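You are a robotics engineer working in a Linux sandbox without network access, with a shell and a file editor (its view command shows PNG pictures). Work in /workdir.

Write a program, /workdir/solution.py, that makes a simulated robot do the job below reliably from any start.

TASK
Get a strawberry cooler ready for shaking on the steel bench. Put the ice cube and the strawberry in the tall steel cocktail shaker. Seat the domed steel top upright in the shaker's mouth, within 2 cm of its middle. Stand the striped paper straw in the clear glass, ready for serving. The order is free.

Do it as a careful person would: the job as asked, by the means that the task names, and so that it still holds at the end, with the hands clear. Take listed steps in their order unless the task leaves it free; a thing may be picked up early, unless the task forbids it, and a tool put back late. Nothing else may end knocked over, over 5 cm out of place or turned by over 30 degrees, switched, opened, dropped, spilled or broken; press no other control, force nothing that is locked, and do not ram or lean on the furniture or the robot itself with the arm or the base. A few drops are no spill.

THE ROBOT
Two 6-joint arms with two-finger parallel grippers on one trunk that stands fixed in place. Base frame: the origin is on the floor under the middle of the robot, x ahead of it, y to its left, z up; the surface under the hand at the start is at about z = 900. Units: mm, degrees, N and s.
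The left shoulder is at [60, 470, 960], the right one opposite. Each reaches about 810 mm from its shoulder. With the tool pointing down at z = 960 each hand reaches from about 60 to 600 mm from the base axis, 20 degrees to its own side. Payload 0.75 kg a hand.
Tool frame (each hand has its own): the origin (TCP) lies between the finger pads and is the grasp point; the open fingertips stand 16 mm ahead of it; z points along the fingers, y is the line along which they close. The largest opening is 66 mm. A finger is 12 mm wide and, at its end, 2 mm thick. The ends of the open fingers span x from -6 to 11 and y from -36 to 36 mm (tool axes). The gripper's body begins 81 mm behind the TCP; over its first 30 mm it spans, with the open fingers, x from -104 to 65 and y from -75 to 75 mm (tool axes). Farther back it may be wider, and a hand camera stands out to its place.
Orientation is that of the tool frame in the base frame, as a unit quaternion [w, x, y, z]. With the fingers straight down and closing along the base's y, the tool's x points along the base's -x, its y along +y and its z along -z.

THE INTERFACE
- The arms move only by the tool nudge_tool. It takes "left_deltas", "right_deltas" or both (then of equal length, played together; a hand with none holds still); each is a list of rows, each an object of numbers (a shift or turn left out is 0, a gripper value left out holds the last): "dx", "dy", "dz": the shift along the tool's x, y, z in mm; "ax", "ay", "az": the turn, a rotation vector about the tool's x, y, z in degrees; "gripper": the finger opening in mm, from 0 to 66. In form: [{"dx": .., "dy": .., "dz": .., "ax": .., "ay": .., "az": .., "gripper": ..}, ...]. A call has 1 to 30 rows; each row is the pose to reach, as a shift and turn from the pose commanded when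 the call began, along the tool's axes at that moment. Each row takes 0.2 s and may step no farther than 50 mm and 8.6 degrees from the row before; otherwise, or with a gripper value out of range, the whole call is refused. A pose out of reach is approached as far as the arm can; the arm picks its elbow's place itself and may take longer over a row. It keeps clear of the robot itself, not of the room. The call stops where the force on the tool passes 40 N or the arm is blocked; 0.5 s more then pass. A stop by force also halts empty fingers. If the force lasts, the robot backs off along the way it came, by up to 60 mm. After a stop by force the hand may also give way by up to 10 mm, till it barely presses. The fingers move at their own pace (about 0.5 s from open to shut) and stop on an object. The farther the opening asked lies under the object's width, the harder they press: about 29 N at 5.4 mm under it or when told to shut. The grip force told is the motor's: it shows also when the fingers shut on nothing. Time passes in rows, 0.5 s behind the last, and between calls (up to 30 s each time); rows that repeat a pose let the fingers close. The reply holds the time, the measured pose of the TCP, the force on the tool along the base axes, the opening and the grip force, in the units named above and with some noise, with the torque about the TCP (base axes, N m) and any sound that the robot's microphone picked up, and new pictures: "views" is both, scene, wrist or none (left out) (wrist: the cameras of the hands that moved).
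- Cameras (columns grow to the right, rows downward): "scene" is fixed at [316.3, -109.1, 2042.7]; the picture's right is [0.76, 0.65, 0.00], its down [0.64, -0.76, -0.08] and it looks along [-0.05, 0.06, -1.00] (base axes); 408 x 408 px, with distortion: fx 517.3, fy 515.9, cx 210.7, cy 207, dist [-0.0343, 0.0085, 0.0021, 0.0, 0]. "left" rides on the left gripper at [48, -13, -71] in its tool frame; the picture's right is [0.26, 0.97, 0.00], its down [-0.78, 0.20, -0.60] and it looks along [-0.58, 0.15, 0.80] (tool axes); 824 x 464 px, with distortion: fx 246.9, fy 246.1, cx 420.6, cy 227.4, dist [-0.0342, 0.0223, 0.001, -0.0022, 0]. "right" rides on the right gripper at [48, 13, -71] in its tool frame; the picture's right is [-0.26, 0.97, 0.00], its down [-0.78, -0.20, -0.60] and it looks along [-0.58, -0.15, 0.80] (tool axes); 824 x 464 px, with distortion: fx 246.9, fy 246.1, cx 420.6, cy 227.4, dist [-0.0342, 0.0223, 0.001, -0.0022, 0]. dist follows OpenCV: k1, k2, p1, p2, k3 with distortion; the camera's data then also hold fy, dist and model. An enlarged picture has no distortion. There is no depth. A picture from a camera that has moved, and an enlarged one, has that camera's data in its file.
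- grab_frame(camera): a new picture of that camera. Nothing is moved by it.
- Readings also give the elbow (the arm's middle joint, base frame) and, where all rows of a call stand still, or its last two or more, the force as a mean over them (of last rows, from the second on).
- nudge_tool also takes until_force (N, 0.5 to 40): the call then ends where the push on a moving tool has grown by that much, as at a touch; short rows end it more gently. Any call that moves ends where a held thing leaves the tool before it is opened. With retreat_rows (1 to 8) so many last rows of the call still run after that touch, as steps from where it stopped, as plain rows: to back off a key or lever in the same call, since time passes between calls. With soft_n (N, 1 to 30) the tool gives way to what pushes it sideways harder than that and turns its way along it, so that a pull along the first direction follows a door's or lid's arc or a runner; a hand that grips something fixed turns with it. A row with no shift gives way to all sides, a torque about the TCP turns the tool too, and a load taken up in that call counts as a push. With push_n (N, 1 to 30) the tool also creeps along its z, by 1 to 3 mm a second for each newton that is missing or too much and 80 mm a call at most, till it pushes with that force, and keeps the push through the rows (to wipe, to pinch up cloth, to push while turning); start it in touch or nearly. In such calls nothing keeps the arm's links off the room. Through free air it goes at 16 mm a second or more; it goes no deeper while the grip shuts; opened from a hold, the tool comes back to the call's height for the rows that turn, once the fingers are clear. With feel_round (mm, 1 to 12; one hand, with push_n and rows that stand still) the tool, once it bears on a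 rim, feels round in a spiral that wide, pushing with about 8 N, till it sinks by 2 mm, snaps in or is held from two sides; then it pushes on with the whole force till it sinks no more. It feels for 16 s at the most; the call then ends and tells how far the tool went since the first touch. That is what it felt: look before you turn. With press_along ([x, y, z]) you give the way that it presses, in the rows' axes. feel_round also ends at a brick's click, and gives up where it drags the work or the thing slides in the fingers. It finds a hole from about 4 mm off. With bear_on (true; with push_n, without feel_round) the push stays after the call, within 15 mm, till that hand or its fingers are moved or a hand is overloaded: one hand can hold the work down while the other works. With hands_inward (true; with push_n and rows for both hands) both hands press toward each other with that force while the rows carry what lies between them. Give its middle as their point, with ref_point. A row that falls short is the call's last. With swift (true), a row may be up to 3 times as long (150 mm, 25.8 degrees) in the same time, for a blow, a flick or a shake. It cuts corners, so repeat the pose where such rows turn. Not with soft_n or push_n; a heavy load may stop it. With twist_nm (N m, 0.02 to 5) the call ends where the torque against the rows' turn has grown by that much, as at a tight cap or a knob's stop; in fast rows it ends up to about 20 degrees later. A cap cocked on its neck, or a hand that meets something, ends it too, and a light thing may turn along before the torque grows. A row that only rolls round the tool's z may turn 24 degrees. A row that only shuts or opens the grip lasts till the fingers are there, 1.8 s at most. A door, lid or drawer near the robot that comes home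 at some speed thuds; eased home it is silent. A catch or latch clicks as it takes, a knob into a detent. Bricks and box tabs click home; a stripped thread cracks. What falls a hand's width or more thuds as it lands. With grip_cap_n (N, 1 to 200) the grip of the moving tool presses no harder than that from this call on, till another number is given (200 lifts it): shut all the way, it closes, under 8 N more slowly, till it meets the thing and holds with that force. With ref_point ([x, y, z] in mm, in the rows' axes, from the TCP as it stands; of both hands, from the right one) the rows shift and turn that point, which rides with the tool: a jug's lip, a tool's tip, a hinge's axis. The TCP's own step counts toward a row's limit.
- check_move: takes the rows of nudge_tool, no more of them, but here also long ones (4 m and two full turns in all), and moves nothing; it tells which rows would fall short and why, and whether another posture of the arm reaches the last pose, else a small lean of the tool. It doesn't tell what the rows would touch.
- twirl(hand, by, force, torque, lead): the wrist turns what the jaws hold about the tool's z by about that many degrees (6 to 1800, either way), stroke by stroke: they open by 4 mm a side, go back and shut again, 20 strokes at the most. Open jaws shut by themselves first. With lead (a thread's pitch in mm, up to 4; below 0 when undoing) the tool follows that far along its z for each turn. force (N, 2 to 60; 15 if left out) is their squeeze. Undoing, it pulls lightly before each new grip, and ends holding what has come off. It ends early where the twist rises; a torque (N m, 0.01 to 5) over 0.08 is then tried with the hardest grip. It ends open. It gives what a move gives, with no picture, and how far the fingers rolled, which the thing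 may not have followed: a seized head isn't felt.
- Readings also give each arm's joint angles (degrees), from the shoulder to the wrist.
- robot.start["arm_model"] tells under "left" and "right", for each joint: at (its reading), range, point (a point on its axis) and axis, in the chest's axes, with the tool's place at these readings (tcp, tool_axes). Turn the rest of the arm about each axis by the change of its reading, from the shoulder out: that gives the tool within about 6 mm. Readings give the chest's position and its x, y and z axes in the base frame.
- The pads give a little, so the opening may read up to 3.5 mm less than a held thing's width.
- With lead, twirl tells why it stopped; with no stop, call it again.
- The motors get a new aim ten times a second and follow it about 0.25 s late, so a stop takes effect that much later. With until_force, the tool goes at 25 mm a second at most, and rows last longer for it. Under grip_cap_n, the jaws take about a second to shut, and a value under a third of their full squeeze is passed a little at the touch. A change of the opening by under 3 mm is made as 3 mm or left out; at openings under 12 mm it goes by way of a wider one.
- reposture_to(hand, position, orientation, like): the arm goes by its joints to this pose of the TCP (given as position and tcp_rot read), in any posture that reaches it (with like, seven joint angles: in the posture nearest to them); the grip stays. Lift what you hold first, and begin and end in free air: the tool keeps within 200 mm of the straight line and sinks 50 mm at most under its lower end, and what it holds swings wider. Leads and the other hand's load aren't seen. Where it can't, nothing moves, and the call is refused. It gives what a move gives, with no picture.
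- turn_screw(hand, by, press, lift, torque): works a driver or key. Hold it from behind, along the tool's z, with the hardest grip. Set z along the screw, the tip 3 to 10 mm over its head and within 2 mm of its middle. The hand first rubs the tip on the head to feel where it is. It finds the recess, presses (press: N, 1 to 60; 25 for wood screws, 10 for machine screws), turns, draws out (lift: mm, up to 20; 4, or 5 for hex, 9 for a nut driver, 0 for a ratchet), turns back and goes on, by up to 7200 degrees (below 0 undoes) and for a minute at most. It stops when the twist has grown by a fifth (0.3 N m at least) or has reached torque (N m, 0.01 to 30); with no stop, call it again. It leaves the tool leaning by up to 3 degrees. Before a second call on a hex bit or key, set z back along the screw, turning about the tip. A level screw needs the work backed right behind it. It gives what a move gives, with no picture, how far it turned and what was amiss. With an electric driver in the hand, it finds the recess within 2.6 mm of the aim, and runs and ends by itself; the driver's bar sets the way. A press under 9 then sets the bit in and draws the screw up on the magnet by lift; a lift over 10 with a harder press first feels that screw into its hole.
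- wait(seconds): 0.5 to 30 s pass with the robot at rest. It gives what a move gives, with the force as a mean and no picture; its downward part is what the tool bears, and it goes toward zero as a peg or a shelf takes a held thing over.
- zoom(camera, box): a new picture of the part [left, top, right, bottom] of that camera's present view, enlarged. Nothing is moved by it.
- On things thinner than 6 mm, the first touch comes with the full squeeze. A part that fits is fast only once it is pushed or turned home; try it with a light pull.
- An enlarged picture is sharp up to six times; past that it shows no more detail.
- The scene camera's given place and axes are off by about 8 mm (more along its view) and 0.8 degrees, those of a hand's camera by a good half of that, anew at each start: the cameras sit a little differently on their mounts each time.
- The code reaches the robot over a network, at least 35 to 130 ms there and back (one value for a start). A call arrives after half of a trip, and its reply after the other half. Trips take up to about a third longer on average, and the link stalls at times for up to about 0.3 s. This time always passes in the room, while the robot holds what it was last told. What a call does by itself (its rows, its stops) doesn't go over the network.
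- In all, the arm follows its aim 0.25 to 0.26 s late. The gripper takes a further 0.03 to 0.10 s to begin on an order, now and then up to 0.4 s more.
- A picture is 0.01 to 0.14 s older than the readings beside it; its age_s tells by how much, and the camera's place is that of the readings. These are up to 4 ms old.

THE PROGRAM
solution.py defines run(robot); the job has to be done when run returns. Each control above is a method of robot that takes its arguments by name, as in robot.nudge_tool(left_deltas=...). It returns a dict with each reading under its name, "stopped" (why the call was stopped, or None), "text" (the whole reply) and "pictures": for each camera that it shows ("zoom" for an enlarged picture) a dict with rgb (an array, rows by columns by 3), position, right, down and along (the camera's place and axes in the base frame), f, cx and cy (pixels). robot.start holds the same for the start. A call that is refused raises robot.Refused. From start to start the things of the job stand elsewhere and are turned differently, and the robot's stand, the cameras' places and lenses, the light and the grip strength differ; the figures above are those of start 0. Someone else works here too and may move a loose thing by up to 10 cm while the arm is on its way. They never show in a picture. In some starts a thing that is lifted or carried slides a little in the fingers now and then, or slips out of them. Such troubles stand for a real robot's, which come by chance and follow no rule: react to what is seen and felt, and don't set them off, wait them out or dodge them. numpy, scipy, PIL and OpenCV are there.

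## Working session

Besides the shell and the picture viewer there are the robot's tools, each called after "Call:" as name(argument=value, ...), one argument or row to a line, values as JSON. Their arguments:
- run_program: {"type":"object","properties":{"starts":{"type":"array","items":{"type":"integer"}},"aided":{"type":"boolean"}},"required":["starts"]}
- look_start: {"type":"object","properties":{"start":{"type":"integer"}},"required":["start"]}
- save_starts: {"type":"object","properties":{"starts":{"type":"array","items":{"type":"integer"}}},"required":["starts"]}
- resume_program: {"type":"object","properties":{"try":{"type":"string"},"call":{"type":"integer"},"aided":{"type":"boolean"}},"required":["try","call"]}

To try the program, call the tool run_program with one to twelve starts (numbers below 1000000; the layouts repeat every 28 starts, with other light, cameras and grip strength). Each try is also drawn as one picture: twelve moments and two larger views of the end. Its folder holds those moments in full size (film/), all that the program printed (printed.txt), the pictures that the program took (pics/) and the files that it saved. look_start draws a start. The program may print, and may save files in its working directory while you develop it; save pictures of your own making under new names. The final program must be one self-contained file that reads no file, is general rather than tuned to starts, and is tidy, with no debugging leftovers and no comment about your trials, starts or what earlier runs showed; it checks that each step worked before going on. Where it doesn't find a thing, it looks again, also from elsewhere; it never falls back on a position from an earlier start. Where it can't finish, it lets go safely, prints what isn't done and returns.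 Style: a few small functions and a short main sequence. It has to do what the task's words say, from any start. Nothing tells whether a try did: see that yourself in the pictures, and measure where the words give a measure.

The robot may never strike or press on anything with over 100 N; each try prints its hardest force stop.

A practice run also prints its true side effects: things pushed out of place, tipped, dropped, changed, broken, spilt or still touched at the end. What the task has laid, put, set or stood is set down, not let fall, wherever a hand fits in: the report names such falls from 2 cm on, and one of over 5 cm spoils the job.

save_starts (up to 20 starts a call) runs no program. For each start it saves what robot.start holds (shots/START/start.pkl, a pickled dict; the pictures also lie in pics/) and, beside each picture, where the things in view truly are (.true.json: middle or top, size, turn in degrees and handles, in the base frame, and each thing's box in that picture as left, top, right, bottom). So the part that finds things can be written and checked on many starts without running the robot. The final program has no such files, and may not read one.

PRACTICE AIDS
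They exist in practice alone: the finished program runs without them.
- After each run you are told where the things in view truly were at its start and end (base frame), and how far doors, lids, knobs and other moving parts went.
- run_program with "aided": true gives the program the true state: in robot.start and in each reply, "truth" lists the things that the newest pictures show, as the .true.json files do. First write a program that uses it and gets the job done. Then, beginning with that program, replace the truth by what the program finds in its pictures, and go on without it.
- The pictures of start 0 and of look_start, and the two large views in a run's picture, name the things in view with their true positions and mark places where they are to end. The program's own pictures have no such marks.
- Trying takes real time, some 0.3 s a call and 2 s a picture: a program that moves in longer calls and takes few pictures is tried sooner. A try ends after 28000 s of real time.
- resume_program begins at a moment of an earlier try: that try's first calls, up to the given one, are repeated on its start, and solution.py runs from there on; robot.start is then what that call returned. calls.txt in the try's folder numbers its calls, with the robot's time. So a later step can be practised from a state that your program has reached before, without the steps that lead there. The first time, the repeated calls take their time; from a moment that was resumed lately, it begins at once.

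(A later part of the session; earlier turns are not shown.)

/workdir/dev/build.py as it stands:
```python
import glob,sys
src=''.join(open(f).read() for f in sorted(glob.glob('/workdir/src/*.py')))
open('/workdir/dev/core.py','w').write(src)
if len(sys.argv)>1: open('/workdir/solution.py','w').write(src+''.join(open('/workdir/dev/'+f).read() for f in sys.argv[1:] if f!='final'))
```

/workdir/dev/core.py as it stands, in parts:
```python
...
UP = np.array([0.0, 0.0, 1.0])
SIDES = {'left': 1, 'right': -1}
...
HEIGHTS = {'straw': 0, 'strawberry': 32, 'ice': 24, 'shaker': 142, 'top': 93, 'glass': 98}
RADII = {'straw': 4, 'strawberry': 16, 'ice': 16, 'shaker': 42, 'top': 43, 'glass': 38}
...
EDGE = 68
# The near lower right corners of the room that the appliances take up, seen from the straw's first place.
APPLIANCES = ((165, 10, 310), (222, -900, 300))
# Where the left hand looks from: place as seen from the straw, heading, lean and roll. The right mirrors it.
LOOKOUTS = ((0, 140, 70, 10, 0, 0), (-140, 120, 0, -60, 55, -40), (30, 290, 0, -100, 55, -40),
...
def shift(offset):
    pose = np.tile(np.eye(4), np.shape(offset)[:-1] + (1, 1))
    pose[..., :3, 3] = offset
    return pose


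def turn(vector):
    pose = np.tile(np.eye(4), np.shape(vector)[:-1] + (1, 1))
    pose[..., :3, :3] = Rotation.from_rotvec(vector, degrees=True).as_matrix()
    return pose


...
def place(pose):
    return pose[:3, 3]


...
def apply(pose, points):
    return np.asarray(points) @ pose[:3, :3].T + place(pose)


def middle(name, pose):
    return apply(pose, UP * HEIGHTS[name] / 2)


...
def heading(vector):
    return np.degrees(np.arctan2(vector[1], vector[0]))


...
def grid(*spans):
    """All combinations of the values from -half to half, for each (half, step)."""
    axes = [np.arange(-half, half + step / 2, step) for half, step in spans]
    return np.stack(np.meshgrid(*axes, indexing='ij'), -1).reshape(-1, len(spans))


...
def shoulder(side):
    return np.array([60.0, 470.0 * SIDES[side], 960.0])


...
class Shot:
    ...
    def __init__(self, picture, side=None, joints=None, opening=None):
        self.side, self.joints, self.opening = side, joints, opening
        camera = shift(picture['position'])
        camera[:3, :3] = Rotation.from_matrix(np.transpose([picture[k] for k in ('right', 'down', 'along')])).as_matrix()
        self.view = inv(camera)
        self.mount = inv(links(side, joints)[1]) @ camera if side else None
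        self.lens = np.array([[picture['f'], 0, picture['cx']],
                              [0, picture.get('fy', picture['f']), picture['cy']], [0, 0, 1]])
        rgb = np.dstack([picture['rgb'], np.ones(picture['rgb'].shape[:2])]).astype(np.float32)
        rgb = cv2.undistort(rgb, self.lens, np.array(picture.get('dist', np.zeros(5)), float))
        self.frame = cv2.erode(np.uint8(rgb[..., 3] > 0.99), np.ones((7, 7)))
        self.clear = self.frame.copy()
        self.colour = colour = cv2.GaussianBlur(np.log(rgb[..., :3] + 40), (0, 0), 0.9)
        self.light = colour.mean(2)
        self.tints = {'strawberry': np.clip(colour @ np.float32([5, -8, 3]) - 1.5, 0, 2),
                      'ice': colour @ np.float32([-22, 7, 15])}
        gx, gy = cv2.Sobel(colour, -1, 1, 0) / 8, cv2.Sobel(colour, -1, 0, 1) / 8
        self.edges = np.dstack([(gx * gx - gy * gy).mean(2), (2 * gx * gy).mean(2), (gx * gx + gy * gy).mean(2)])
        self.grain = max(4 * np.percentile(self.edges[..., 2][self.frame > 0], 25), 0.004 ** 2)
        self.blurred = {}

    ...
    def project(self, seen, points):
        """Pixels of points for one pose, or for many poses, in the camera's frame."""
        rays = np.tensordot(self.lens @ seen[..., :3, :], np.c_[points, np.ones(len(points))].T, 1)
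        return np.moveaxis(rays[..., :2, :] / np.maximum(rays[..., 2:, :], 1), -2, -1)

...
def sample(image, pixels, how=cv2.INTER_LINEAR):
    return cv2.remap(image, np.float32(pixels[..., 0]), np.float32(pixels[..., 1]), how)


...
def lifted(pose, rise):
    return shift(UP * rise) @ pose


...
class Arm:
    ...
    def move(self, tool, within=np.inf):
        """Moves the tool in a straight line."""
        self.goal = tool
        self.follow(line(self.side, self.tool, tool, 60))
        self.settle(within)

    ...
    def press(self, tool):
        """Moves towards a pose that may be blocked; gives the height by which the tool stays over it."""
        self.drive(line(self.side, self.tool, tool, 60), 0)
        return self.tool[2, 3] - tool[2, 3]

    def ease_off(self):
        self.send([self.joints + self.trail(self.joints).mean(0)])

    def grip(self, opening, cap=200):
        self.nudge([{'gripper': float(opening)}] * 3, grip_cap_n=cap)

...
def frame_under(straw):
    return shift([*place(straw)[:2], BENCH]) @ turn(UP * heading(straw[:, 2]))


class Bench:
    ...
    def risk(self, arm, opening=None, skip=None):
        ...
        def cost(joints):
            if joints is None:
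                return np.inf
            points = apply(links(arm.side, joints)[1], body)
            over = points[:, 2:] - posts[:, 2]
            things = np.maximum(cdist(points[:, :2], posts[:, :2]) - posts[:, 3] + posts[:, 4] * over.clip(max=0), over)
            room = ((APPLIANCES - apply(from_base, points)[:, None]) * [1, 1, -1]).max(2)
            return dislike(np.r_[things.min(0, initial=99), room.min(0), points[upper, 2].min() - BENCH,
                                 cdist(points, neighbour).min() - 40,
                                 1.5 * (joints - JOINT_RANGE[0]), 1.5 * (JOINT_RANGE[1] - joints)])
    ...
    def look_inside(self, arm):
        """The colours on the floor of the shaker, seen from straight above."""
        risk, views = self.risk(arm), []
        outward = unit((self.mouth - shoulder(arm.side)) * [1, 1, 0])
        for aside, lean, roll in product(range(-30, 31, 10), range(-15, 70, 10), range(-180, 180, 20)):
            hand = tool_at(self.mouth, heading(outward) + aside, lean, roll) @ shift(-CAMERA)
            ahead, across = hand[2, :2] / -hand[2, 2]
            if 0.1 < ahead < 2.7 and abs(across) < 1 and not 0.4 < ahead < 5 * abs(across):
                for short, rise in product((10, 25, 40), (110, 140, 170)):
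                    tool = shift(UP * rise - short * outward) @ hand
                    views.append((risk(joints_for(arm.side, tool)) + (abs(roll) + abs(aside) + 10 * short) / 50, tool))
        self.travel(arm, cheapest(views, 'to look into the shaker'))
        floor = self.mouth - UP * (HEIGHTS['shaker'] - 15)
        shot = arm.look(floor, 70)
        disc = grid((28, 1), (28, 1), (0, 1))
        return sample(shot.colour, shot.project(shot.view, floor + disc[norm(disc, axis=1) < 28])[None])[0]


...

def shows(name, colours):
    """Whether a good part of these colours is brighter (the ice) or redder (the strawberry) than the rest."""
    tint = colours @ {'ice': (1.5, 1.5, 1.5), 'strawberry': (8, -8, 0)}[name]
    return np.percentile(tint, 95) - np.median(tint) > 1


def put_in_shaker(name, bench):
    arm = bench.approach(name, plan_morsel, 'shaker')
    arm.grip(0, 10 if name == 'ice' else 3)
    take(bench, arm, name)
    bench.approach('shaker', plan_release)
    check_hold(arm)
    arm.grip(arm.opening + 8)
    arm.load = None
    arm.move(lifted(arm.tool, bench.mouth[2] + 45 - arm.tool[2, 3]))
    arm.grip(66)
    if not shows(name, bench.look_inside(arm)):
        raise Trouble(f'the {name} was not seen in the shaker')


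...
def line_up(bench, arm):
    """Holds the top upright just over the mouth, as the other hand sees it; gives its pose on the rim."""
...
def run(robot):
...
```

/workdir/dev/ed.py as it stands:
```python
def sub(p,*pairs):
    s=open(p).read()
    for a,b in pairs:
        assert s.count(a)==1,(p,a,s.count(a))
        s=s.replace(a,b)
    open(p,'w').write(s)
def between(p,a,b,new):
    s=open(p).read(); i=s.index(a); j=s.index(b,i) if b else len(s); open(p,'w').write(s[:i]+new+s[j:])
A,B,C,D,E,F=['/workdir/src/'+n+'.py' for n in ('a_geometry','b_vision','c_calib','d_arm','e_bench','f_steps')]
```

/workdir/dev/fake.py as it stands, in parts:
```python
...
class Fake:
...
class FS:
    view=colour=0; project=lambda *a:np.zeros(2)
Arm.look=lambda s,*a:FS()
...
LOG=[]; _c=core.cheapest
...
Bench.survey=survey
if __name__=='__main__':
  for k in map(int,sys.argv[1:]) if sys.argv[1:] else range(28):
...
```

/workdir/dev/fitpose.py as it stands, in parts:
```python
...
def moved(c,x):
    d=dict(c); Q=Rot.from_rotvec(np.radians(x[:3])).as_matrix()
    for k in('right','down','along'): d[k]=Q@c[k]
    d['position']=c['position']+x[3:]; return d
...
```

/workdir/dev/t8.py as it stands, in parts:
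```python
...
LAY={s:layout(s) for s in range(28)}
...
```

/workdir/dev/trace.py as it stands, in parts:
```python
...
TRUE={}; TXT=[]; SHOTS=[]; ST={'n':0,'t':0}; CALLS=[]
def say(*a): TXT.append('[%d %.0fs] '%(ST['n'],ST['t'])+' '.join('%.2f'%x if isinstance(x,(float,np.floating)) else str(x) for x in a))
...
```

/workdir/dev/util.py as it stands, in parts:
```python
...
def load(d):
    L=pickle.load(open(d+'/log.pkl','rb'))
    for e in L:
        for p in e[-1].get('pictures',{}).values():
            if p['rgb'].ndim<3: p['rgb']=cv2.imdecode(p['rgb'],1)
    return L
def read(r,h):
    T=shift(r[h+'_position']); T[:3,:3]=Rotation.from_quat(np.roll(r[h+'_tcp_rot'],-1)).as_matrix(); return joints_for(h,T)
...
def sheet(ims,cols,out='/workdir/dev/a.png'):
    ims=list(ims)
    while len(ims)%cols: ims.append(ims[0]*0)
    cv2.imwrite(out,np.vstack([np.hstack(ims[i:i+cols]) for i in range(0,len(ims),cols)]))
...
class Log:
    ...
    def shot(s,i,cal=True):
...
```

```bash
cd /workdir && cat > dev/t.py <<'E'
from ed import *
sub(A,('''# The near lower right corners of the room that the appliances take up, seen from the straw's first place.
APPLIANCES = ((165, 10, 310), (222, -900, 300))
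''','''# The microwave, its dial and handle, the oven and its handle: opposite corners, seen from the straw's first place.
APPLIANCES = np.array([[(205, 10, 0), (600, 520, 310)], [(185, 40, 130), (220, 95, 185)], [(165, 125, 30), (220, 180, 275)],
                       [(250, -610, 0), (600, -110, 300)], [(222, -510, 215), (280, -140, 265)]])
'''))
sub(E,('''            room = ((APPLIANCES - apply(from_base, points)[:, None]) * [1, 1, -1]).max(2)
''','''            room = ((APPLIANCES - apply(from_base, points)[:, None, None]) * [[1], [-1]]).max((2, 3))
'''),
('''        """The colours on the floor of the shaker, seen from straight above."""''','''        """The brightness all over the floor of the shaker, seen from straight above and between the fingers."""'''),
('''            if 0.1 < ahead < 2.7 and abs(across) < 1 and not 0.4 < ahead < 5 * abs(across):
''','''            if hand[2, :3] @ [0.58, -0.15 * SIDES[arm.side], -0.8] > 0.82 and not 0.4 < ahead < 5 * abs(across):
'''),
('''        disc = grid((28, 1), (28, 1), (0, 1))
        return sample(shot.colour, shot.project(shot.view, floor + disc[norm(disc, axis=1) < 28])[None])[0]''',
'''        disc = grid((26, 1), (26, 1), (0, 1))
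        return sample(shot.light, shot.project(shot.view, floor + disc[norm(disc, axis=1) < 26])[None])'''))
sub(B,('self.colour = colour = ','colour = '))
between(F,'def shows(','def put_in_shaker','''def shows(name, light):
    """Whether the shaker's floor has a bright patch for the ice, or a dark one for the strawberry."""
    dark, floor, bright = np.percentile(light, [15, 60, 90])
    return (bright - floor if name == 'ice' else floor - dark) > 0.22


''')
E
python3 dev/t.py; cat dev/t8.py | head -20; python3 dev/fake.py | grep -oE "^[0-9]+|in:[0-9]+|no clear.*" | tr '\n' ' '
cat > dev/t.py <<'E'
from util import *
L=Log('037_start6'); ims=[]; F=L.L['frame']
for i in (95,96,98,10,12,14):
    sh=L.shot(i); im=np.ascontiguousarray(sh.rgb[...,::-1])
    for lo,hi in APPLIANCES:
        C=np.array(list(product(*zip(lo,hi))))
        for a in C:
            for b in C:
                if (a!=b).sum()==1:
                    P=np.linspace(a,b,60); ok=apply(sh.view@F,P)[:,2]>20
                    for p in sh.project(sh.view@F,P)[ok]: cv2.circle(im,tuple(p.clip(-9999,9999).astype(int).tolist()),0,(0,255,0))
    ims.append(im)
sheet(ims,2)
E
python3 dev/t.py
```

```text
# predicted calibration errors for a survey design
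from util import *
def layout(s): return truth(sum([(lambda j:j if isinstance(j,list) else j['things'])(json.load(open(f))) for f in glob.glob(f'/workdir/shots/{s}/pics/*.true.json')],[]))
st=pickle.load(open('/workdir/shots/0/start.pkl','rb')); MO={h:mkshot(st,h).correct(np.zeros(12)) for h in SIDES}
def vantage(point,towards,lean,roll,dist): return tool_at(point,towards,lean,roll)@shift([dist*.17-48,0,71-dist])
def poses(T,h,VIEWS):
    F=shift(place(T['straw']))@turn(UP*heading(T['straw'][:,2])); sg=SIDES[h]
    for u,v,z,tw,lean,roll in VIEWS:
        t=tool_at(apply(F,[u,v*sg-70,z]),-tw*sg,lean,roll*sg)
        for i in range(60):
            q=joints_for(h,t); P=apply(inv(F)@t,hand_points(66))
            if q is not None and (q>JOINT_RANGE[0]+[0,0,14,8,8,8]).all() and (q<JOINT_RANGE[1]-5).all() and P[:,0].max()<135: yield q; break
            t=shift(10*unit((shoulder(h)-place(t))*[1,1,0]))@t
def evaluate(VIEWS,starts=(0,7,12,21,23),verbose=False):
    tot=[]
    for s in starts:
        T=LAY[s]; names=[n for n in T if n!='straw']; pts=np.array([middle(n,T[n]) for n in names]+[apply(T['straw'],UP*k) for k in(-70,70)]); N=len(pts); J=[]; cnt=np.zeros(N,int)
        for i,h in enumerate(SIDES):
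            sh=MO[h]
            for q in poses(T,h,VIEWS):Traceback (most recent call last):
  File "/workdir/dev/fake.py", line 54, in <module>
    try: core.run(r)
         ~~~~~~~~^^^
  File "/workdir/dev/core.py", line 1168, in run
    if not (ready and attempt(bench, step, 4)):
                      ~~~~~~~^^^^^^^^^^^^^^^^
  File "/workdir/dev/core.py", line 1150, in attempt
    step(bench)
    ~~~~^^^^^^^
  File "/workdir/dev/core.py", line 994, in put_in_shaker
    if not shows(name, bench.look_inside(arm)):
                       ~~~~~~~~~~~~~~~~~^^^^^
  File "/workdir/dev/core.py", line 843, in look_inside
    return sample(shot.light, shot.project(shot.view, floor + disc[norm(disc, axis=1) < 26])[None])
                  ^^^^^^^^^^
AttributeError: 'FS' object has no attribute 'light'
```

View /workdir/dev/a.png

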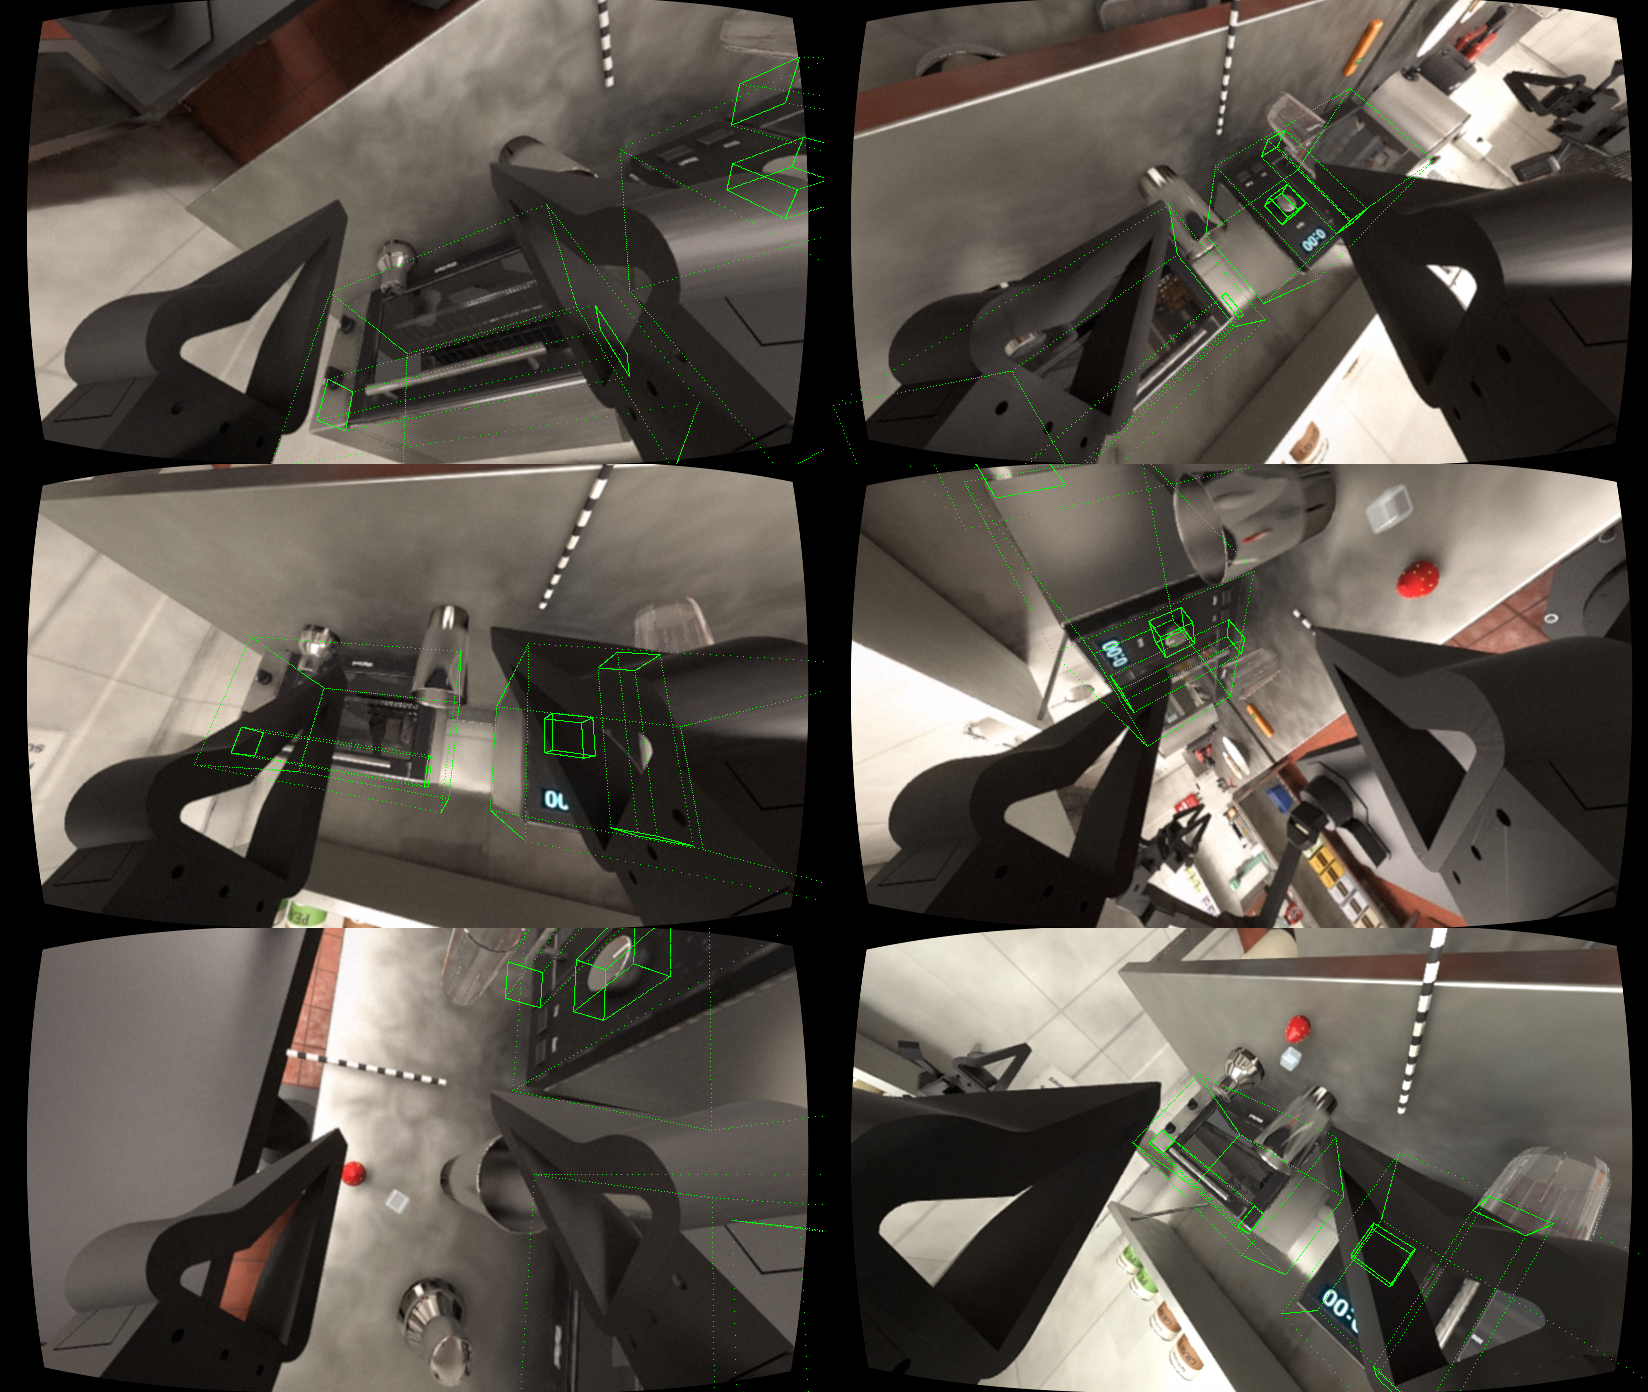

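```bash
cd /workdir && cat > dev/t.py <<'E'
from ed import *
between(A,'# The microwave, its dial','# Where the left hand looks','''# The microwave, its controls, the oven and its handle as opposite corners, seen from the straw's first place.
APPLIANCES = np.array([[(205, 10, 0), (600, 540, 310)], [(165, 50, 30), (220, 180, 275)],
                       [(250, -610, 0), (600, -110, 300)], [(222, -510, 215), (280, -140, 265)]])
''')
sub('/workdir/dev/fake.py',('view=colour=0','view=light=0'))
between('/workdir/dev/fake.py',"if __name__",None,'''def moved(k,seed):
    g=np.random.default_rng(seed*100+k); T=dict(LAY[k]); n=list(HEIGHTS)[seed%6]; F=inv(frame_under(T['straw']))
    foot=lambda n,p:np.array([(*apply(p,UP*h)[:2],RADII[n]) for h in (range(-100,101,5) if n=='straw' else [0])])
    while 1:
        d=apply(turn(UP*g.uniform(0,360)),[g.uniform(50,100),0,0]); p=shift(d)@T[n]; a=foot(n,p); u,v,_=apply(F,place(p))
        if u<-EDGE+(RADII[n] if n!='straw' else 40) or u+RADII[n]>(170 if v>-30 else 235): continue
        if all((cdist(a[:,:2],b[:,:2])-a[0,2]-b[0,2]).min()>6 for b in [foot(o,T[o]) for o in T if o!=n]): break
    T[n]=p; return T,'%s %s'%(n,d[:2].round())
if __name__=='__main__':
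  for a in sys.argv[1:] or map(str,range(28)):
    k,*seed=map(int,a.split(':')); T0=T=LAY[k]; LOG.clear(); r=Fake(k); lab=''
    if seed: T,lab=moved(k,seed[0])
    core.print=lambda s:LOG.append('<%s>'%s) if '<%s>'%s not in LOG else 0
    _a=core.attempt; core.attempt=lambda b,s,n:_a(b,s,1)
    core.run(r); core.attempt=_a
    print(a,lab,' '.join(LOG),'%.0fs'%r.t,list(OUT.values()),flush=True); OUT.clear()
''')
E
python3 dev/t.py; time python3 dev/fake.py > dev/o1.txt; grep -oE "^[0-9]+|in:[0-9]+|no clear[a-z ]*" dev/o1.txt | tr '\n' ' '
```

```text
0 in:6 in:6 1 in:6 in:6 2 in:6 in:6 3 in:5 in:5 4 in:6 in:6 5 in:6 in:6 6 in:6 in:6 7 in:8 in:8 8 in:6 in:6 9 in:6 in:6 10 in:5 in:5 11 in:9 in:9 12 in:5 in:5 13 in:6 in:6 14 in:5 in:5 15 in:6 in:6 16 in:4 in:4 17 in:9 in:9 18 in:7 in:7 19 in:5 in:5 20 in:6 in:6 21 in:5 in:5 22 in:8 in:8 23 in:18 in:18 24 in:8 in:8 25 in:5 in:5 26 in:7 in:7 27 in:5 in:5 
real	5m25.640s
user	5m25.328s
sys	0m0.095s
```

```bash
cd /workdir && (nohup python3 dev/fake.py $(for k in $(seq 0 27); do echo $k:0 $k:3 $k:4; done) > dev/o1.txt 2>&1 &) ; sleep 5; (nohup python3 dev/fake.py $(for k in $(seq 0 27); do echo $k:1 $k:2 $k:5; done) > dev/o2.txt 2>&1 &) ; cat dev/press.py; python3 dev/press.py 037; cat dev/x1.py
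```

```text
import re,glob,sys
for pat in sys.argv[1:]:
  for d in sorted(glob.glob('/workdir/runs/%s*'%pat)):
    out=''
    for l in open(d+'/trace.txt'):
        v=[[float(x) for x in re.findall(r'-?\d[\d.]*',g)] for g in re.findall(r'\[([^]]*)\]',l)]
        if 'pinpoint shaker' in l: es=v[-1]
        if 'pinpoint top' in l:
            if '|' in out: print(out)
            out='%s@%d see(%.1f %.1f %.1f)'%(d.split('/')[-1].replace('_start','.'),v[0][0],*[a-b for a,b in zip(v[-1],es)])
        if '] press' in l:
            if '|' not in out: out+=' '+re.search(r'h-?\d+ l\d+',l)[0]
            out+=' |%.1f %.1f>%d %d %d t%s'%(*v[2][:2],*v[4][:2],v[4][2]-107,''.join(l.split()[-2:]))
    if '|' in out: print(out)
037.10@228 see(0.8 -1.0 0.0) h40 l33 |0.1 0.0>-1 2 10 t10 |0.6 0.3>0 1 6 t11 |0.1 -0.1>0 1 6 t11 |0.8 -0.0>1 1 3 t11 |1.3 1.5>0 2 1 t11
037.12@230 see(-1.1 -0.2 0.9) h59 l34 |0.4 0.5>2 1 13 t10 |0.1 0.1>1 1 10 t10 |1.9 1.6>2 2 8 t12
037.12@254 see(-1.0 -0.2 0.9) h50 l33 |-0.6 0.1>0 1 10 t10 |-0.2 -0.4>0 0 9 t00 |0.2 0.5>1 1 4 t00 |0.9 0.3>1 1 0 t00 |1.3 0.5>2 0 0 t11
037.14@230 see(0.1 -1.2 0.4) h36 l40 |0.3 0.1>1 2 10 t00 |-0.4 0.0>0 2 10 t10 |0.6 2.4>0 3 8 t32 |0.6 -2.0>0 0 1 t10 |1.9 -0.9>1 1 0 t00
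037.17@225 see(1.6 -1.0 0.0) h44 l60 |0.4 0.6>-1 2 11 t10 |0.4 -0.3>-1 1 7 t20 |-0.1 -0.6>-1 1 7 t20 |0.1 -0.2>-1 1 4 t20 |0.6 -0.4>-2 0 3 t20 |1.2 0.4>-1 1 1 t10
037.22@238 see(-1.0 0.8 -0.6) h28 l60 |-0.1 -0.9>2 -1 11 t20 |0.6 -0.1>2 0 9 t20 |1.0 0.3>2 0 9 t20 |1.7 0.5>3 0 9 t31
037.22@264 see(-0.3 -1.3 0.0) h28 l62 |0.9 -0.6>3 1 15 t30 |-0.3 -0.7>2 1 12 t30 |-0.4 1.5>2 3 10 t31 |-0.1 1.3>2 3 9 t31 |0.5 1.6>2 4 8 t31 |0.9 2.0>2 3 7 t52 |0.1 1.5>1 3 7 t52
037.22@292 see(-0.4 -0.9 -0.7) h38 l60 |-0.2 0.4>1 1 10 t20 |0.5 1.0>2 2 10 t21 |0.9 1.1>2 2 9 t21 |1.9 1.1>2 1 6 t43 |1.6 1.3>1 2 2 t22 |1.6 1.5>1 2 2 t21
037.5@255 see(0.6 0.0 0.7) h44 l39 |-0.3 0.3>-1 1 12 t10 |0.5 -0.2>0 0 9 t10 |1.1 -0.2>1 1 4 t00 |1.3 -0.1>0 1 0 t00 |1.9 0.6>1 0 0 t00
037.8@239 see(0.6 0.5 0.9) h29 l35 |0.7 -0.8>0 -1 10 t10 |0.2 -1.0>0 -1 9 t20 |2.7 -0.0>2 -1 9 t20 |3.2 0.2>3 -1 9 t30 |3.1 -0.2>2 0 8 t31 |3.0 -0.2>2 0 8 t31 |2.6 -0.4>1 -1 7 t41
def ts(b):
    b.robot.wait(seconds=.5); t=TRUE['straw']; return '%s y%.0f t%.0f'%(t['centre'],t['yaw'],t['tilt'])
def wf(a): return '%.1f/%.1f'%(a.opening,a.squeeze)
def nip2(a,least=1,order=7.9):
    out=[]
    for i in range(14):
        a.grip(13+5*i%13,3,1); a.grip(order,3,1); out.append(wf(a))
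        if a.squeeze>least: break
    return ' '.join(out)
def goto(b,a,z,lean,along=-86):
    a.grip(30,3,1)
    for d in (15,0):
        p=b.things['straw']=find('straw',[a.look()],place(b.things['straw']),(30,30)).pose
        p=shift(place(p)*[1,1,0])@resting('straw',heading(p[:,2]))
        t,=pinches(apply(p,UP*along),(4,0,z),[heading(p[:,2])],[lean]); a.move(backed(t,d),.7+d/10)
    return t,p
def where(a,p):
    S=inv(a.tool)@p; q=place(S)+S[:3,2]*(4-S[0,3])/S[0,2]; return 'y%.1f z%.1f'%(q[1],q[2])
def latch(b,cap):
    a=b.arms[1]; t,p=goto(b,a,8,33)
    for i in range(12):
        s=nip2(a); a.grip(0,cap,1); s+=' >> '+wf(a); a.note(b.robot.wait(seconds=2)); say('X',where(a,p),s,wf(a))
        if a.opening<6.2: break
        a.grip(20,3,1); a.move(t,.8)
    a.grip(30,3); a.move(lifted(t,40))
def A(b): latch(b,3)
def B(b): latch(b,1)
def shake(b,a,t):
    a.move(lifted(t,25)); s='| '+wf(a)+' '+ts(b)
    for k in range(2): a.move(shift([0,-30,25])@t); a.move(lifted(t,25))
    a.note(b.robot.wait(seconds=10)); s+=' | '+wf(a)+' '+ts(b); a.move(lifted(t,8)); a.move(lifted(t,1)); return s
def Cc(b):
    a=b.arms[1]; p=b.things['straw']; a.move(backed(pinches(apply(p,UP*-86),(4,0,13),[heading(p[:,2])],[0])[0],50))
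    for z,lean in ((14.5,0),(13.5,0),(12.7,0),(13.5,0),(13.5,8),(13.5,-8),(14,15),(13,0),(13,0)):
        t,p=goto(b,a,z,lean); s=nip2(a,1.5,8); say('X',z,lean,where(a,p),ts(b),s,shake(b,a,t))
    a.grip(30,3); a.move(lifted(t,40))
def Dd(b):
    a=b.arms[1]
    for z,lean in ((5,33),(6.5,33),(8,33),(9.5,33),(11,33),(8,20),(10,20),(8,45),(6,45)):
        t,p=goto(b,a,z,lean); s=nip2(a,1.5,7.9); say('X',z,lean,where(a,p),ts(b),s,shake(b,a,t))
    a.grip(30,3); a.move(lifted(t,40))
def one(b,a,order,cap,step=3.2):
    a.grip(order+9,200,1); a.grip(order+step,200,2); s=wf(a); a.grip(order,cap,1); s+='>'+wf(a); a.note(b.robot.wait(seconds=1)); return s+'>'+wf(a)
def E1(b):
    a=b.arms[1]; t,p=goto(b,a,9,33)
    for order in (7.6,7.3,7.0):
        for cap in (3,8,200): say('X',order,cap,where(a,p),*[one(b,a,order,cap) for i in range(4)])
    a.grip(30,3); a.move(lifted(t,40))
def upto(b,limit):
    a=b.arms[1]; t,p=goto(b,a,8,33)
    for order in np.arange(7.6,4,-.2):
        say('X',order,where(a,p),one(b,a,order,200,4))
        if a.squeeze>limit: break
    a.grip(30,3); a.move(lifted(t,40))
def E2(b): upto(b,11)
def E3(b): upto(b,16)
def nip3(b,a,order=7.6):
    for i in range(6):
        a.grip(17+i,3,1); a.grip(11.1,3,2)
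        if 10.8<a.opening<11.5: break
    a.grip(order,3,3); return wf(a)+'*'*i
def touch(b,a,spot,lean,roll=0):
    t=tool_at(spot,-30,lean,roll); a.move(lifted(t,90)); a.move(lifted(t,25)); out=[]
    for h in (18,14,10,6): out.append(round(a.press(lifted(t,h))+h,1))
    say('X touch',lean,*out,CALLS[-1][2]['left_ft_force']); a.move(lifted(t,90))
def M(b):
    a=b.arms[1]; a.move(lifted(a.tool,70)); a.grip(16,3)
    spot=apply(b.frame,[-45,25,0])
    for lean in (0,33,-20): touch(b,a,spot,lean)
    for lean in (0,33,45):
        p=b.things['straw']; a.move(backed(pinches(apply(p,UP*-86),(4,0,13),[heading(p[:,2])],[lean])[0],60))
        a.grip(30,3,1); p=b.things['straw']=find('straw',[a.look()],place(p),(30,30)).pose
        p=shift(place(p)*[1,1,0])@resting('straw',heading(p[:,2])); out=[]
        for h in (35,22,*np.arange(17,2,-1.75)):
            a.move(tool_at(apply(p,UP*(-86-11*np.sin(np.radians(lean))))+UP*h,heading(p[:,2]),lean))
            if h<20: s=nip3(b,a); out.append('[%.1f] %s %d'%(a.tool[2,3]-904,s,TRUE['straw']['foot_top_z'][0]-900))
        say('X',lean,*out); a.grip(30,3)
    a.move(lifted(a.tool,40))
```

```bash
cd /workdir && cat > dev/x1.py <<'E'
def tipped(seat, towards, ahead, depth, tilt):
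    edge = shift(place(seat)) @ turn(UP * towards) @ shift([40, 0, 0])
    return edge @ shift([ahead, 0, -depth]) @ turn([0, tilt, 0]) @ inv(edge) @ seat
def st(): return '%d/%d,%d'%(TRUE['top']['centre'][2]-1078,TRUE['top']['tilt'],TRUE['shaker']['tilt'])
def hook(b,a,seat,towards,T=9):
    tool=lambda *x: tipped(seat,towards,*x)@inv(a.held)
    edge=inv(seat)@shift(place(seat))@turn(UP*towards)@shift([40,0,0])
    def at(): return '(%.0f %.0f %.0f)'%tuple(place(inv(seat@edge)@a.tool@a.held@edge)*[1,1,-1])+st()
    out=[]
    a.move(tool(-6,-5,T),1.5); a.move(tool(-6,4.5,T),1.3); out.append(at())
    for x in ((2.5,5.5,T),(2.5,9,T-1),(2,11,T/2),(.5,12,0),(0,15,0)):
        a.press(tool(*x)); out.append(at())
    a.ease_off()
    return out
def trial(b,cases):
    a=b.arms[0]; b.rng=np.random.default_rng(1)
    for about,e in cases:
        seat=line_up(b,a); b.robot.grab_frame(camera='scene'); p0=np.array(TRUE['shaker']['centre'])
        towards=heading(place(seat)-shoulder(a.side))+about
        seat=shift(apply(turn(UP*towards),[*e,0]))@seat
        o=hook(b,a,seat,towards); t=a.tool
        a.grip(66); o.append('open '+st()); a.move(shift(-apply(turn(UP*towards),[*e,0]))@t,1); a.grip(0); a.move(lifted(a.tool,22)); 
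        say('X',about,e,*o,'up',TRUE['shaker']['centre']-p0)
        if TRUE['shaker']['centre'][2]>973: break
def A(b): trial(b,[(0,(0,0)),(0,(0,2.5)),(0,(-2,0)),(0,(0,-2.5)),(0,(2.5,0)),(180,(0,0)),(90,(0,0))])
E
python3 dev/exp.py x1.py 037_start8:239:A 037_start22:238:A 037_start12:230:A 037_start14:230:A
```

```text
(no output)
```

Call:
resume_program(
  try="037_start8",
  call=239,
  aided=true,
)

```text
start 8: the program ran to its end; ended at 747 s after 123 calls; force stops 0; side effects: none; picture: runs/038_start8/film.png
truly, at the start (base frame, mm): ice cube middle [434.0, -204.0, 912.0], turned 176.0 degrees; cocktail shaker middle [518.0, -133.0, 971.0], turned -13.0 degrees; hulled strawberry middle [423.0, -135.0, 916.0], turned 30.0 degrees; shaker top middle [465.0, -365.0, 946.0], turned 158.0 degrees; paper straw middle [414.0, 17.0, 904.0], turned -95.0 degrees; water glass top [477.0, 95.0, 912.0], turned 172.0 degrees; probe thermometer middle [560.0, 402.0, 909.0], turned -95.0 degrees; mini oven temperature dial middle [632.0, -548.0, 1093.0], turned to 0.0 degrees (shut 0.0, open 270.0); mini oven timer dial middle [632.0, -548.0, 994.0], turned to 0.0 degrees (shut 0.0, open 270.0); mini oven door middle [664.0, -330.0, 1044.0], turned to -0.0 degrees (shut 0.0, open 88.0); microwave door middle [666.0, 310.0, 1051.0], turned to 0.0 degrees (shut 0.0, open 100.0)
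truly, at the end (base frame, mm): cocktail shaker middle [551.0, -223.0, 971.0], turned -16.0 degrees; shaker top middle [555.0, -221.0, 1085.0], turned 161.0 degrees; paper straw middle [414.0, 17.0, 904.0], turned -95.0 degrees; water glass top [477.0, 95.0, 912.0], turned 172.0 degrees; mini oven door middle [664.0, -330.0, 1044.0], turned to -0.0 degrees (shut 0.0, open 88.0); microwave time dial middle [621.0, 68.0, 1057.0], turned to 0.0 degrees (shut 0.0, open 330.0); water glass middle [477.0, 95.0, 949.0], turned 172.0 degrees; mini oven temperature dial middle [632.0, -548.0, 1093.0], turned to 0.0 degrees (shut 0.0, open 270.0); microwave start button middle [628.0, 45.0, 950.0], slid to -0.0 (shut 0.0, open 2.0); mini oven timer dial middle [632.0, -548.0, 994.0], turned to 0.0 degrees (shut 0.0, open 270.0); microwave stop button middle [632.0, 89.0, 950.0], slid to -0.0 (shut 0.0, open 2.0)
truly, parts that move: mini oven temperature dial turns from 0 (shut) to 270 (open) degrees: 0 at the start, 0 to 0 on the way, 0 at the end; mini oven timer dial turns from 0 (shut) to 270 (open) degrees: 0 at the start, 0 to 0 on the way, 0 at the end; mini oven door turns from 0 (shut) to 88 (open) degrees: -0 at the start, -0 to -0 on the way, -0 at the end; microwave door turns from 0 (shut) to 100 (open) degrees: 0 at the start, 0 to 0 on the way, 0 at the end; microwave time dial turns from 0 (shut) to 330 (open) degrees: 0 at the start, 0 to 0 on the way, 0 at the end; microwave start button slides from 0 (shut) to 2 (open) mm: -0 at the start, -0 to -0 on the way, -0 at the end; microwave stop button slides from 0 (shut) to 2 (open) mm: -0 at the start, -0 to -0 on the way, -0 at the end; microwave turntable turns from 0 (shut) to 90 (open) degrees: 0 at the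 start, 0 to 0 on the way, 0 at the end
def A(b): trial(b,[(0,(0,0)),(0,(0,2.5)),(0,(-2,0)),(0,(0,-2.5)),(0,(2.5,0)),(180,(0,0)),(90,(0,0))])
              ~~~~~^^^^^^^^^^^^^^^^^^^^^^^^^^^^^^^^^^^^^^^^^^^^^^^^^^^^^^^^^^^^^^^^^^^^^^^^^^^^^^^^^^^^^^
  File "solution.py", line 1191, in trial
    seat=line_up(b,a); b.robot.grab_frame(camera='scene'); p0=np.array(TRUE['shaker']['centre'])
  File "solution.py", line 1016, in line_up
    check_hold(arm)
    ~~~~~~~~~~^^^^^
  File "solution.py", line 949, in check_hold
    raise Trouble(f'the {arm.load} is not firmly in the fingers')
<run_path>.Trouble: the top is not firmly in the fingers
```

```bash
cd /workdir && grep -E "\] X|pinpoint|grip|TROU" runs/038_start8/trace.txt | sed -E 's/ +/ /g'| cut -c1-200
```

```text
[18 606s] pinpoint shaker [1, 3, 5] score 0.92 [ 528.4 -222.8 899.7] tilt [-0.2 0.1] err [ 0.8 -1.5 -0.3] 0
[18 606s] pinpoint top [1, 3, 5] score 0.59 [ 529.3 -221.5 1061.9] tilt [-0.8 -0.8] err [-0.8 -0. 0.4] 1
[31 624s] grip right 66 -> 65.80 0.10
[33 627s] grip right 0 -> 44.60 33.20
[34 628s] X 0 (0, 0) (-6 0 5)11/9,0 (3 1 7)9/9,1 (-0 1 -6)20/7,0 (-1 -0 -3)15/4,0 (-1 0 -2)11/2,0 (2 -0 -0)9/1,0 open 9/2,0 up [4. 0. 0.]
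[36 631s] SLID top [ 1.4 1.3 -5.1] in tool [1.6 0.5 5.2] tilt 2 grip 44.20 31.40
[46 644s] pinpoint shaker [7, 9, 11] score 0.54 [ 532.2 -223. 899.6] tilt [-0.3 0.2] err [ 0.4 -1.6 -0.5] 0
[46 644s] pinpoint top [7, 9, 11] score 0.60 [ 526.4 -222.6 1050.8] tilt [3.3 0.3] err [ 0.7 -1.2 -0.8] 3
[47 646s] SLID top [-0.8 1.4 1.5] in tool [-1. 1.5 -1.2] tilt 2 grip 44.20 31.30
[57 659s] pinpoint shaker [13, 15, 17] score 0.90 [ 531.6 -222.6 899.6] tilt [-0. 0.1] err [ 0.2 -1.3 -0.4] 0
[57 659s] pinpoint top [13, 15, 17] score 0.58 [ 531.4 -221.2 1059. ] tilt [0.1 0.2] err [-1. -0.9 -0.5] 3
[68 673s] SLID top [ 3.4 -2.9 -1.3] in tool [-0.3 -4.1 2.1] tilt 3 grip 65.90 0.10
[68 673s] grip right 66 -> 65.90 0.10
[69 675s] SLID top [3.7 1.3 0.4] in tool [-3.2 -0.7 2.2] tilt 3 grip 65.90 0.20
[70 676s] grip right 0 -> 44.20 32.90
[71 677s] X 0 (0, 2.5) (-5 1 5)12/9,0 (2 -0 6)11/9,2 (2 -1 7)9/8,2 (2 -0 6)8/4,0 (1 -1 1)9/2,2 (2 0 1)9/2,2 open 9/3,0 up [ 6. -6. 0.]
[83 693s] pinpoint shaker [19, 21, 23] score 0.76 [ 538.1 -227.3 899.7] tilt [-0.1 -0.1] err [ 0.5 -0.2 -0.3] 0
[83 693s] pinpoint top [19, 21, 23] score 0.54 [ 530.3 -225.9 1057.4] tilt [5.9 1.9] err [ 1.7 -3.1 -1.4] 4
[84 695s] SLID top [-2. 3.1 2.4] in tool [-1.6 3.5 -2. ] tilt 3 grip 44.20 33.40
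[94 708s] pinpoint shaker [25, 27, 29] score 0.89 [ 538.4 -228.5 899.7] tilt [-0.1 0.1] err [ 0.8 -1.2 -0.3] 0
[94 708s] pinpoint top [25, 27, 29] score 0.57 [ 537.3 -223.3 1061.2] tilt [-1.4 -1.3] err [-0.2 -1.1 -0.3] 3
[96 710s] SLID top [0.5 1.2 0.5] in tool [-1.2 0.8 0.1] tilt 9 grip 44.20 33.00
[108 727s] SLID top [11.4 4.2 -3.2] in tool [-6.1 -1.8 10.9] tilt 14 grip 65.90 0.00
[108 727s] grip right 66 -> 65.90 0.00
[110 730s] grip right 0 -> 0.00 25.70
[111 731s] SLID top [ 9.7 3.9 -27. ] in tool [12.3 0.1 26.2] tilt 15 grip 0.00 25.60
[111 731s] X 0 (-2, 0) (-6 -1 7)11/9,0 (2 -1 8)9/9,1 (3 -1 8)9/8,1 (2 -1 4)10/4,1 (2 -1 -2)12/4,1 (4 -0 -1)11/2,2 open 7/14,0 up [10. 2. 0.]
[112 732s] SLID top [ 12.8 5.7 -28.7] in tool [ 9.7 0.4 30.5] tilt 15 grip 0.00 26.10
[113 734s] SLID top [ 14.5 5.1 -24.2] in tool [ 5.8 -1.3 28. ] tilt 15 grip 0.00 25.70
[114 735s] SLID top [ 12.4 6.3 -20.1] in tool [ 3.6 0.7 24.2] tilt 15 grip 0.00 26.00
[123 746s] pinpoint shaker [31, 33, 35] score 0.52 [ 547.9 -227.8 899.4] tilt [-0. 0.1] err [ 0.5 -2.4 -0.6] 0
[123 746s] pinpoint top [31, 33, 35] score 0.41 [ 535.1 -221.5 1045.1] tilt [ 2.3 13.9] err [-14.5 13.1 5.2] 15
[123 746s] TROUBLE the top is not firmly in the fingers
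```

```bash
cd /workdir && cat > dev/t.py <<'E'
import re,glob,pickle,numpy as np
R=[]
for d in sorted(glob.glob('/workdir/runs/0[123]*')):
    try: t=open(d+'/trace.txt').read()
    except: continue
    if 'pinpoint top' not in t or '] press' not in t: continue
    C=pickle.load(open(d+'/log.pkl','rb'))['calls']; groups=[]
    for l in t.split('\n'):
        if 'pinpoint top' in l: groups.append([])
        if '] press' in l and groups: groups[-1].append(int(l[1:].split()[0]))
    for g in filter(None,groups):
        T={}; o=[]
        for i,c in enumerate(C[:g[-1]]):
            for x in c[2].get('truth',[]):
                if 'centre' in x: T[x['name']]=x
            if i+1 in g: a,b=T['shaker top'],T['cocktail shaker']; e=np.subtract(a['centre'],b['centre']); o.append('%d,%d:%d'%(e[0],e[1],e[2]-107)); y=(a['yaw']-b['yaw'])%360 if len(o)==1 else y
        R.append((y%(360/14),y,d[-11:],o))
for r in sorted(R): print('%.1f %d'%r[:2],r[2],*r[3][:8])
E
python3 dev/t.py; cat shots/8/pics/*scene*.true.json | tr -d ' \n' | cut -c1-1500
```

```text
0.1 103 037_start14 1,2:10 0,2:10 0,3:8 0,0:1 1,1:0
1.0 181 /038_start8 0,1:9 -1,0:9 -5,-2:10 -9,-3:12 -9,-3:10
1.3 207 037_start12 2,1:13 1,1:10 2,2:8
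2.1 105 037_start10 -1,2:10 0,1:6 0,1:6 1,1:3 0,2:1
4.0 184 /037_start8 0,-1:10 0,-1:9 2,-1:9 3,-1:9 2,0:8 2,0:8 1,-1:7
4.0 184 /038_start8 9,4:9 2,2:20 0,-1:15 -3,-2:11 -2,-2:9
4.1 107 /037_start5 -1,1:12 0,0:9 1,1:4 0,1:0 1,0:0
4.6 56 /026_start3 1,1:10 1,1:5 0,0:0 0,0:0 2,1:0 2,1:0
4.9 82 037_start22 1,1:10 2,2:10 2,2:9 2,1:6 1,2:2 1,2:2
5.7 340 /026_start1 1,-1:10 0,-2:10 1,-1:9 1,-1:9 1,-1:9 1,-1:9 1,-1:9
9.1 112 /026_start7 0,0:8 0,-1:8 0,-1:7 0,-1:6 0,0:2 1,0:0
10.6 242 026_start26 1,1:12 0,0:10 0,0:7 0,1:4 1,1:0 1,1:0
15.7 350 /026_start1 1,-1:11 1,-1:9 0,1:7 0,1:3 0,0:1
16.0 196 037_start12 0,1:10 0,0:9 1,1:4 1,1:0 2,0:0
17.3 223 037_start17 -1,2:11 -1,1:7 -1,1:7 -1,1:4 -2,0:3 -1,1:1
20.1 123 026_start11 -2,0:12 -2,0:10 -1,0:6 -1,0:4 -1,0:1
20.6 72 037_start22 2,-1:11 2,0:9 2,0:9 3,0:9
21.6 73 037_start22 3,1:15 2,1:12 2,3:10 2,3:9 2,4:8 2,3:7 1,3:7
25.7 180 /038_start8 6,5:10 6,3:8 0,2:8 -4,-1:8 -4,0:8
{"time_s":0.0,"things":[{"name":"icecube","centre":[434.0,-204.0,912.0],"size":[24.0,24.0,24.0],"yaw":176.0,"tilt":0,"foot_top_z":[900.0,924.0],"box":[164,245,175,257]},{"name":"cocktailshaker","centre":[518.0,-133.0,971.0],"size":[84.0,82.0,142.0],"yaw":-13.0,"tilt":0,"foot_top_z":[900.0,1042.0],"box":[183,271,227,315]},{"name":"hulledstrawberry","centre":[423.0,-135.0,916.0],"size":[31.0,31.0,32.0],"yaw":30.0,"tilt":0,"foot_top_z":[900.0,932.0],"box":[194,236,208,251]},{"name":"shakertop","centre":[465.0,-365.0,946.0],"size":[86.0,84.0,93.0],"yaw":158.0,"tilt":0,"foot_top_z":[900.0,993.0],"handles":[[465.0,-365.0,977.0]],"box":[76,251,116,291]},{"name":"paperstraw","centre":[414.0,17.0,904.0],"size":[8.0,8.0,200.0],"yaw":-95.0,"tilt":90,"foot_top_z":[900.0,908.0],"box":[268,188,273,280]},{"name":"waterglass","top":[477.0,95.0,912.0],"size":[42.0,42.0],"yaw":172.0},{"name":"probethermometer","centre":[560.0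,402.0,909.0],"size":[34.0,220.0,18.0],"yaw":-95.0,"tilt":0,"foot_top_z":[900.0,918.0]},{"name":"minioventemperaturedial","centre":[632.0,-548.0,1093.0],"handles":[[634.0,-548.0,1093.0]],"moves":"turns","axis":[1.0,-0.08,0.0],"pivot":[643.0,-549.0,1093.0],"now":0.0,"shut_open":[0.0,270.0]},{"name":"minioventimerdial","centre":[632.0,-548.0,994.0],"handles":[[634.0,-548.0,994.0]],"moves":"turns","axis":[1.0,-0.08,0.0],"pivot":[643.0,-549.0,994.0],"now":0.0,"shut_open":[0.0,270.0],"box":[-3,357,10,372]},{"name":"miniovendoor","centre":[664.0,-330.0,1044.0],"handles":[[620.0,
```

```bash
cd /workdir && cat >> dev/x1.py <<'E'
def ry(): return (TRUE['top']['yaw']-TRUE['shaker']['yaw'])%360
def off(): return np.subtract(TRUE['top']['centre'],TRUE['shaker']['centre'])-[0,0,107]
def Y(b):
    a=b.arms[0]; seat0=line_up(b,a)
    for k in (-20,-16,-12,-8,-4,0,4,8,12,16,20):
        seat=seat0@turn(UP*k); es=[]
        for h in (16,9,6):
            a.move(lifted(seat,h)@inv(a.held),1); b.robot.grab_frame(camera='scene'); es.append(middle('top',a.tool@a.held)-off())
        seat[:2,3]=np.mean(es,0)[:2]; t=seat@inv(a.held); a.move(lifted(t,3),.6); y=ry(); o=[]
        for aim in (0,3,6,9,12):
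            d=aim-a.press(lifted(t,-aim)); o.append('%d,%d:'%tuple(off()[:2])+st())
            if aim-d>5 or d>7: break
        a.move(lifted(a.tool,18)); say('X',y,'%.1f'%(y%(360/14)),*o,TRUE['shaker']['centre'])
        if TRUE['shaker']['centre'][2]>973: break
E
python3 dev/exp.py x1.py 037_start8:239:Y 037_start22:238:Y 037_start12:230:Y 037_start14:230:Y
```

```text
(no output)
```

Call:
resume_program(
  try="037_start8",
  call=239,
  aided=true,
)

```text
start 8: the program ran to its end; ended at 635 s after 41 calls; force stops 0; side effects: shaker lid is still touched; picture: runs/039_start8/film.png
truly, at the start (base frame, mm): ice cube middle [434.0, -204.0, 912.0], turned 176.0 degrees; cocktail shaker middle [518.0, -133.0, 971.0], turned -13.0 degrees; hulled strawberry middle [423.0, -135.0, 916.0], turned 30.0 degrees; shaker top middle [465.0, -365.0, 946.0], turned 158.0 degrees; paper straw middle [414.0, 17.0, 904.0], turned -95.0 degrees; water glass top [477.0, 95.0, 912.0], turned 172.0 degrees; probe thermometer middle [560.0, 402.0, 909.0], turned -95.0 degrees; mini oven temperature dial middle [632.0, -548.0, 1093.0], turned to 0.0 degrees (shut 0.0, open 270.0); mini oven timer dial middle [632.0, -548.0, 994.0], turned to 0.0 degrees (shut 0.0, open 270.0); mini oven door middle [664.0, -330.0, 1044.0], turned to -0.0 degrees (shut 0.0, open 88.0); microwave door middle [666.0, 310.0, 1051.0], turned to 0.0 degrees (shut 0.0, open 100.0)
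truly, at the end (base frame, mm): cocktail shaker middle [532.0, -221.0, 985.0], turned -14.0 degrees; shaker top middle [532.0, -220.0, 1096.0], turned 148.0 degrees; paper straw middle [414.0, 17.0, 904.0], turned -95.0 degrees; water glass top [477.0, 95.0, 912.0], turned 172.0 degrees; mini oven door middle [664.0, -330.0, 1044.0], turned to -0.0 degrees (shut 0.0, open 88.0); microwave time dial middle [621.0, 68.0, 1057.0], turned to 0.0 degrees (shut 0.0, open 330.0); water glass middle [477.0, 95.0, 949.0], turned 172.0 degrees; microwave start button middle [628.0, 45.0, 950.0], slid to -0.0 (shut 0.0, open 2.0); mini oven temperature dial middle [632.0, -548.0, 1093.0], turned to 0.0 degrees (shut 0.0, open 270.0); mini oven timer dial middle [632.0, -548.0, 994.0], turned to 0.0 degrees (shut 0.0, open 270.0); microwave stop button middle [632.0, 89.0, 950.0], slid to -0.0 (shut 0.0, open 2.0)
truly, parts that move: mini oven temperature dial turns from 0 (shut) to 270 (open) degrees: 0 at the start, 0 to 0 on the way, 0 at the end; mini oven timer dial turns from 0 (shut) to 270 (open) degrees: 0 at the start, 0 to 0 on the way, 0 at the end; mini oven door turns from 0 (shut) to 88 (open) degrees: -0 at the start, -0 to -0 on the way, -0 at the end; microwave door turns from 0 (shut) to 100 (open) degrees: 0 at the start, 0 to 0 on the way, 0 at the end; microwave time dial turns from 0 (shut) to 330 (open) degrees: 0 at the start, 0 to 0 on the way, 0 at the end; microwave start button slides from 0 (shut) to 2 (open) mm: -0 at the start, -0 to -0 on the way, -0 at the end; microwave stop button slides from 0 (shut) to 2 (open) mm: -0 at the start, -0 to -0 on the way, -0 at the end
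```

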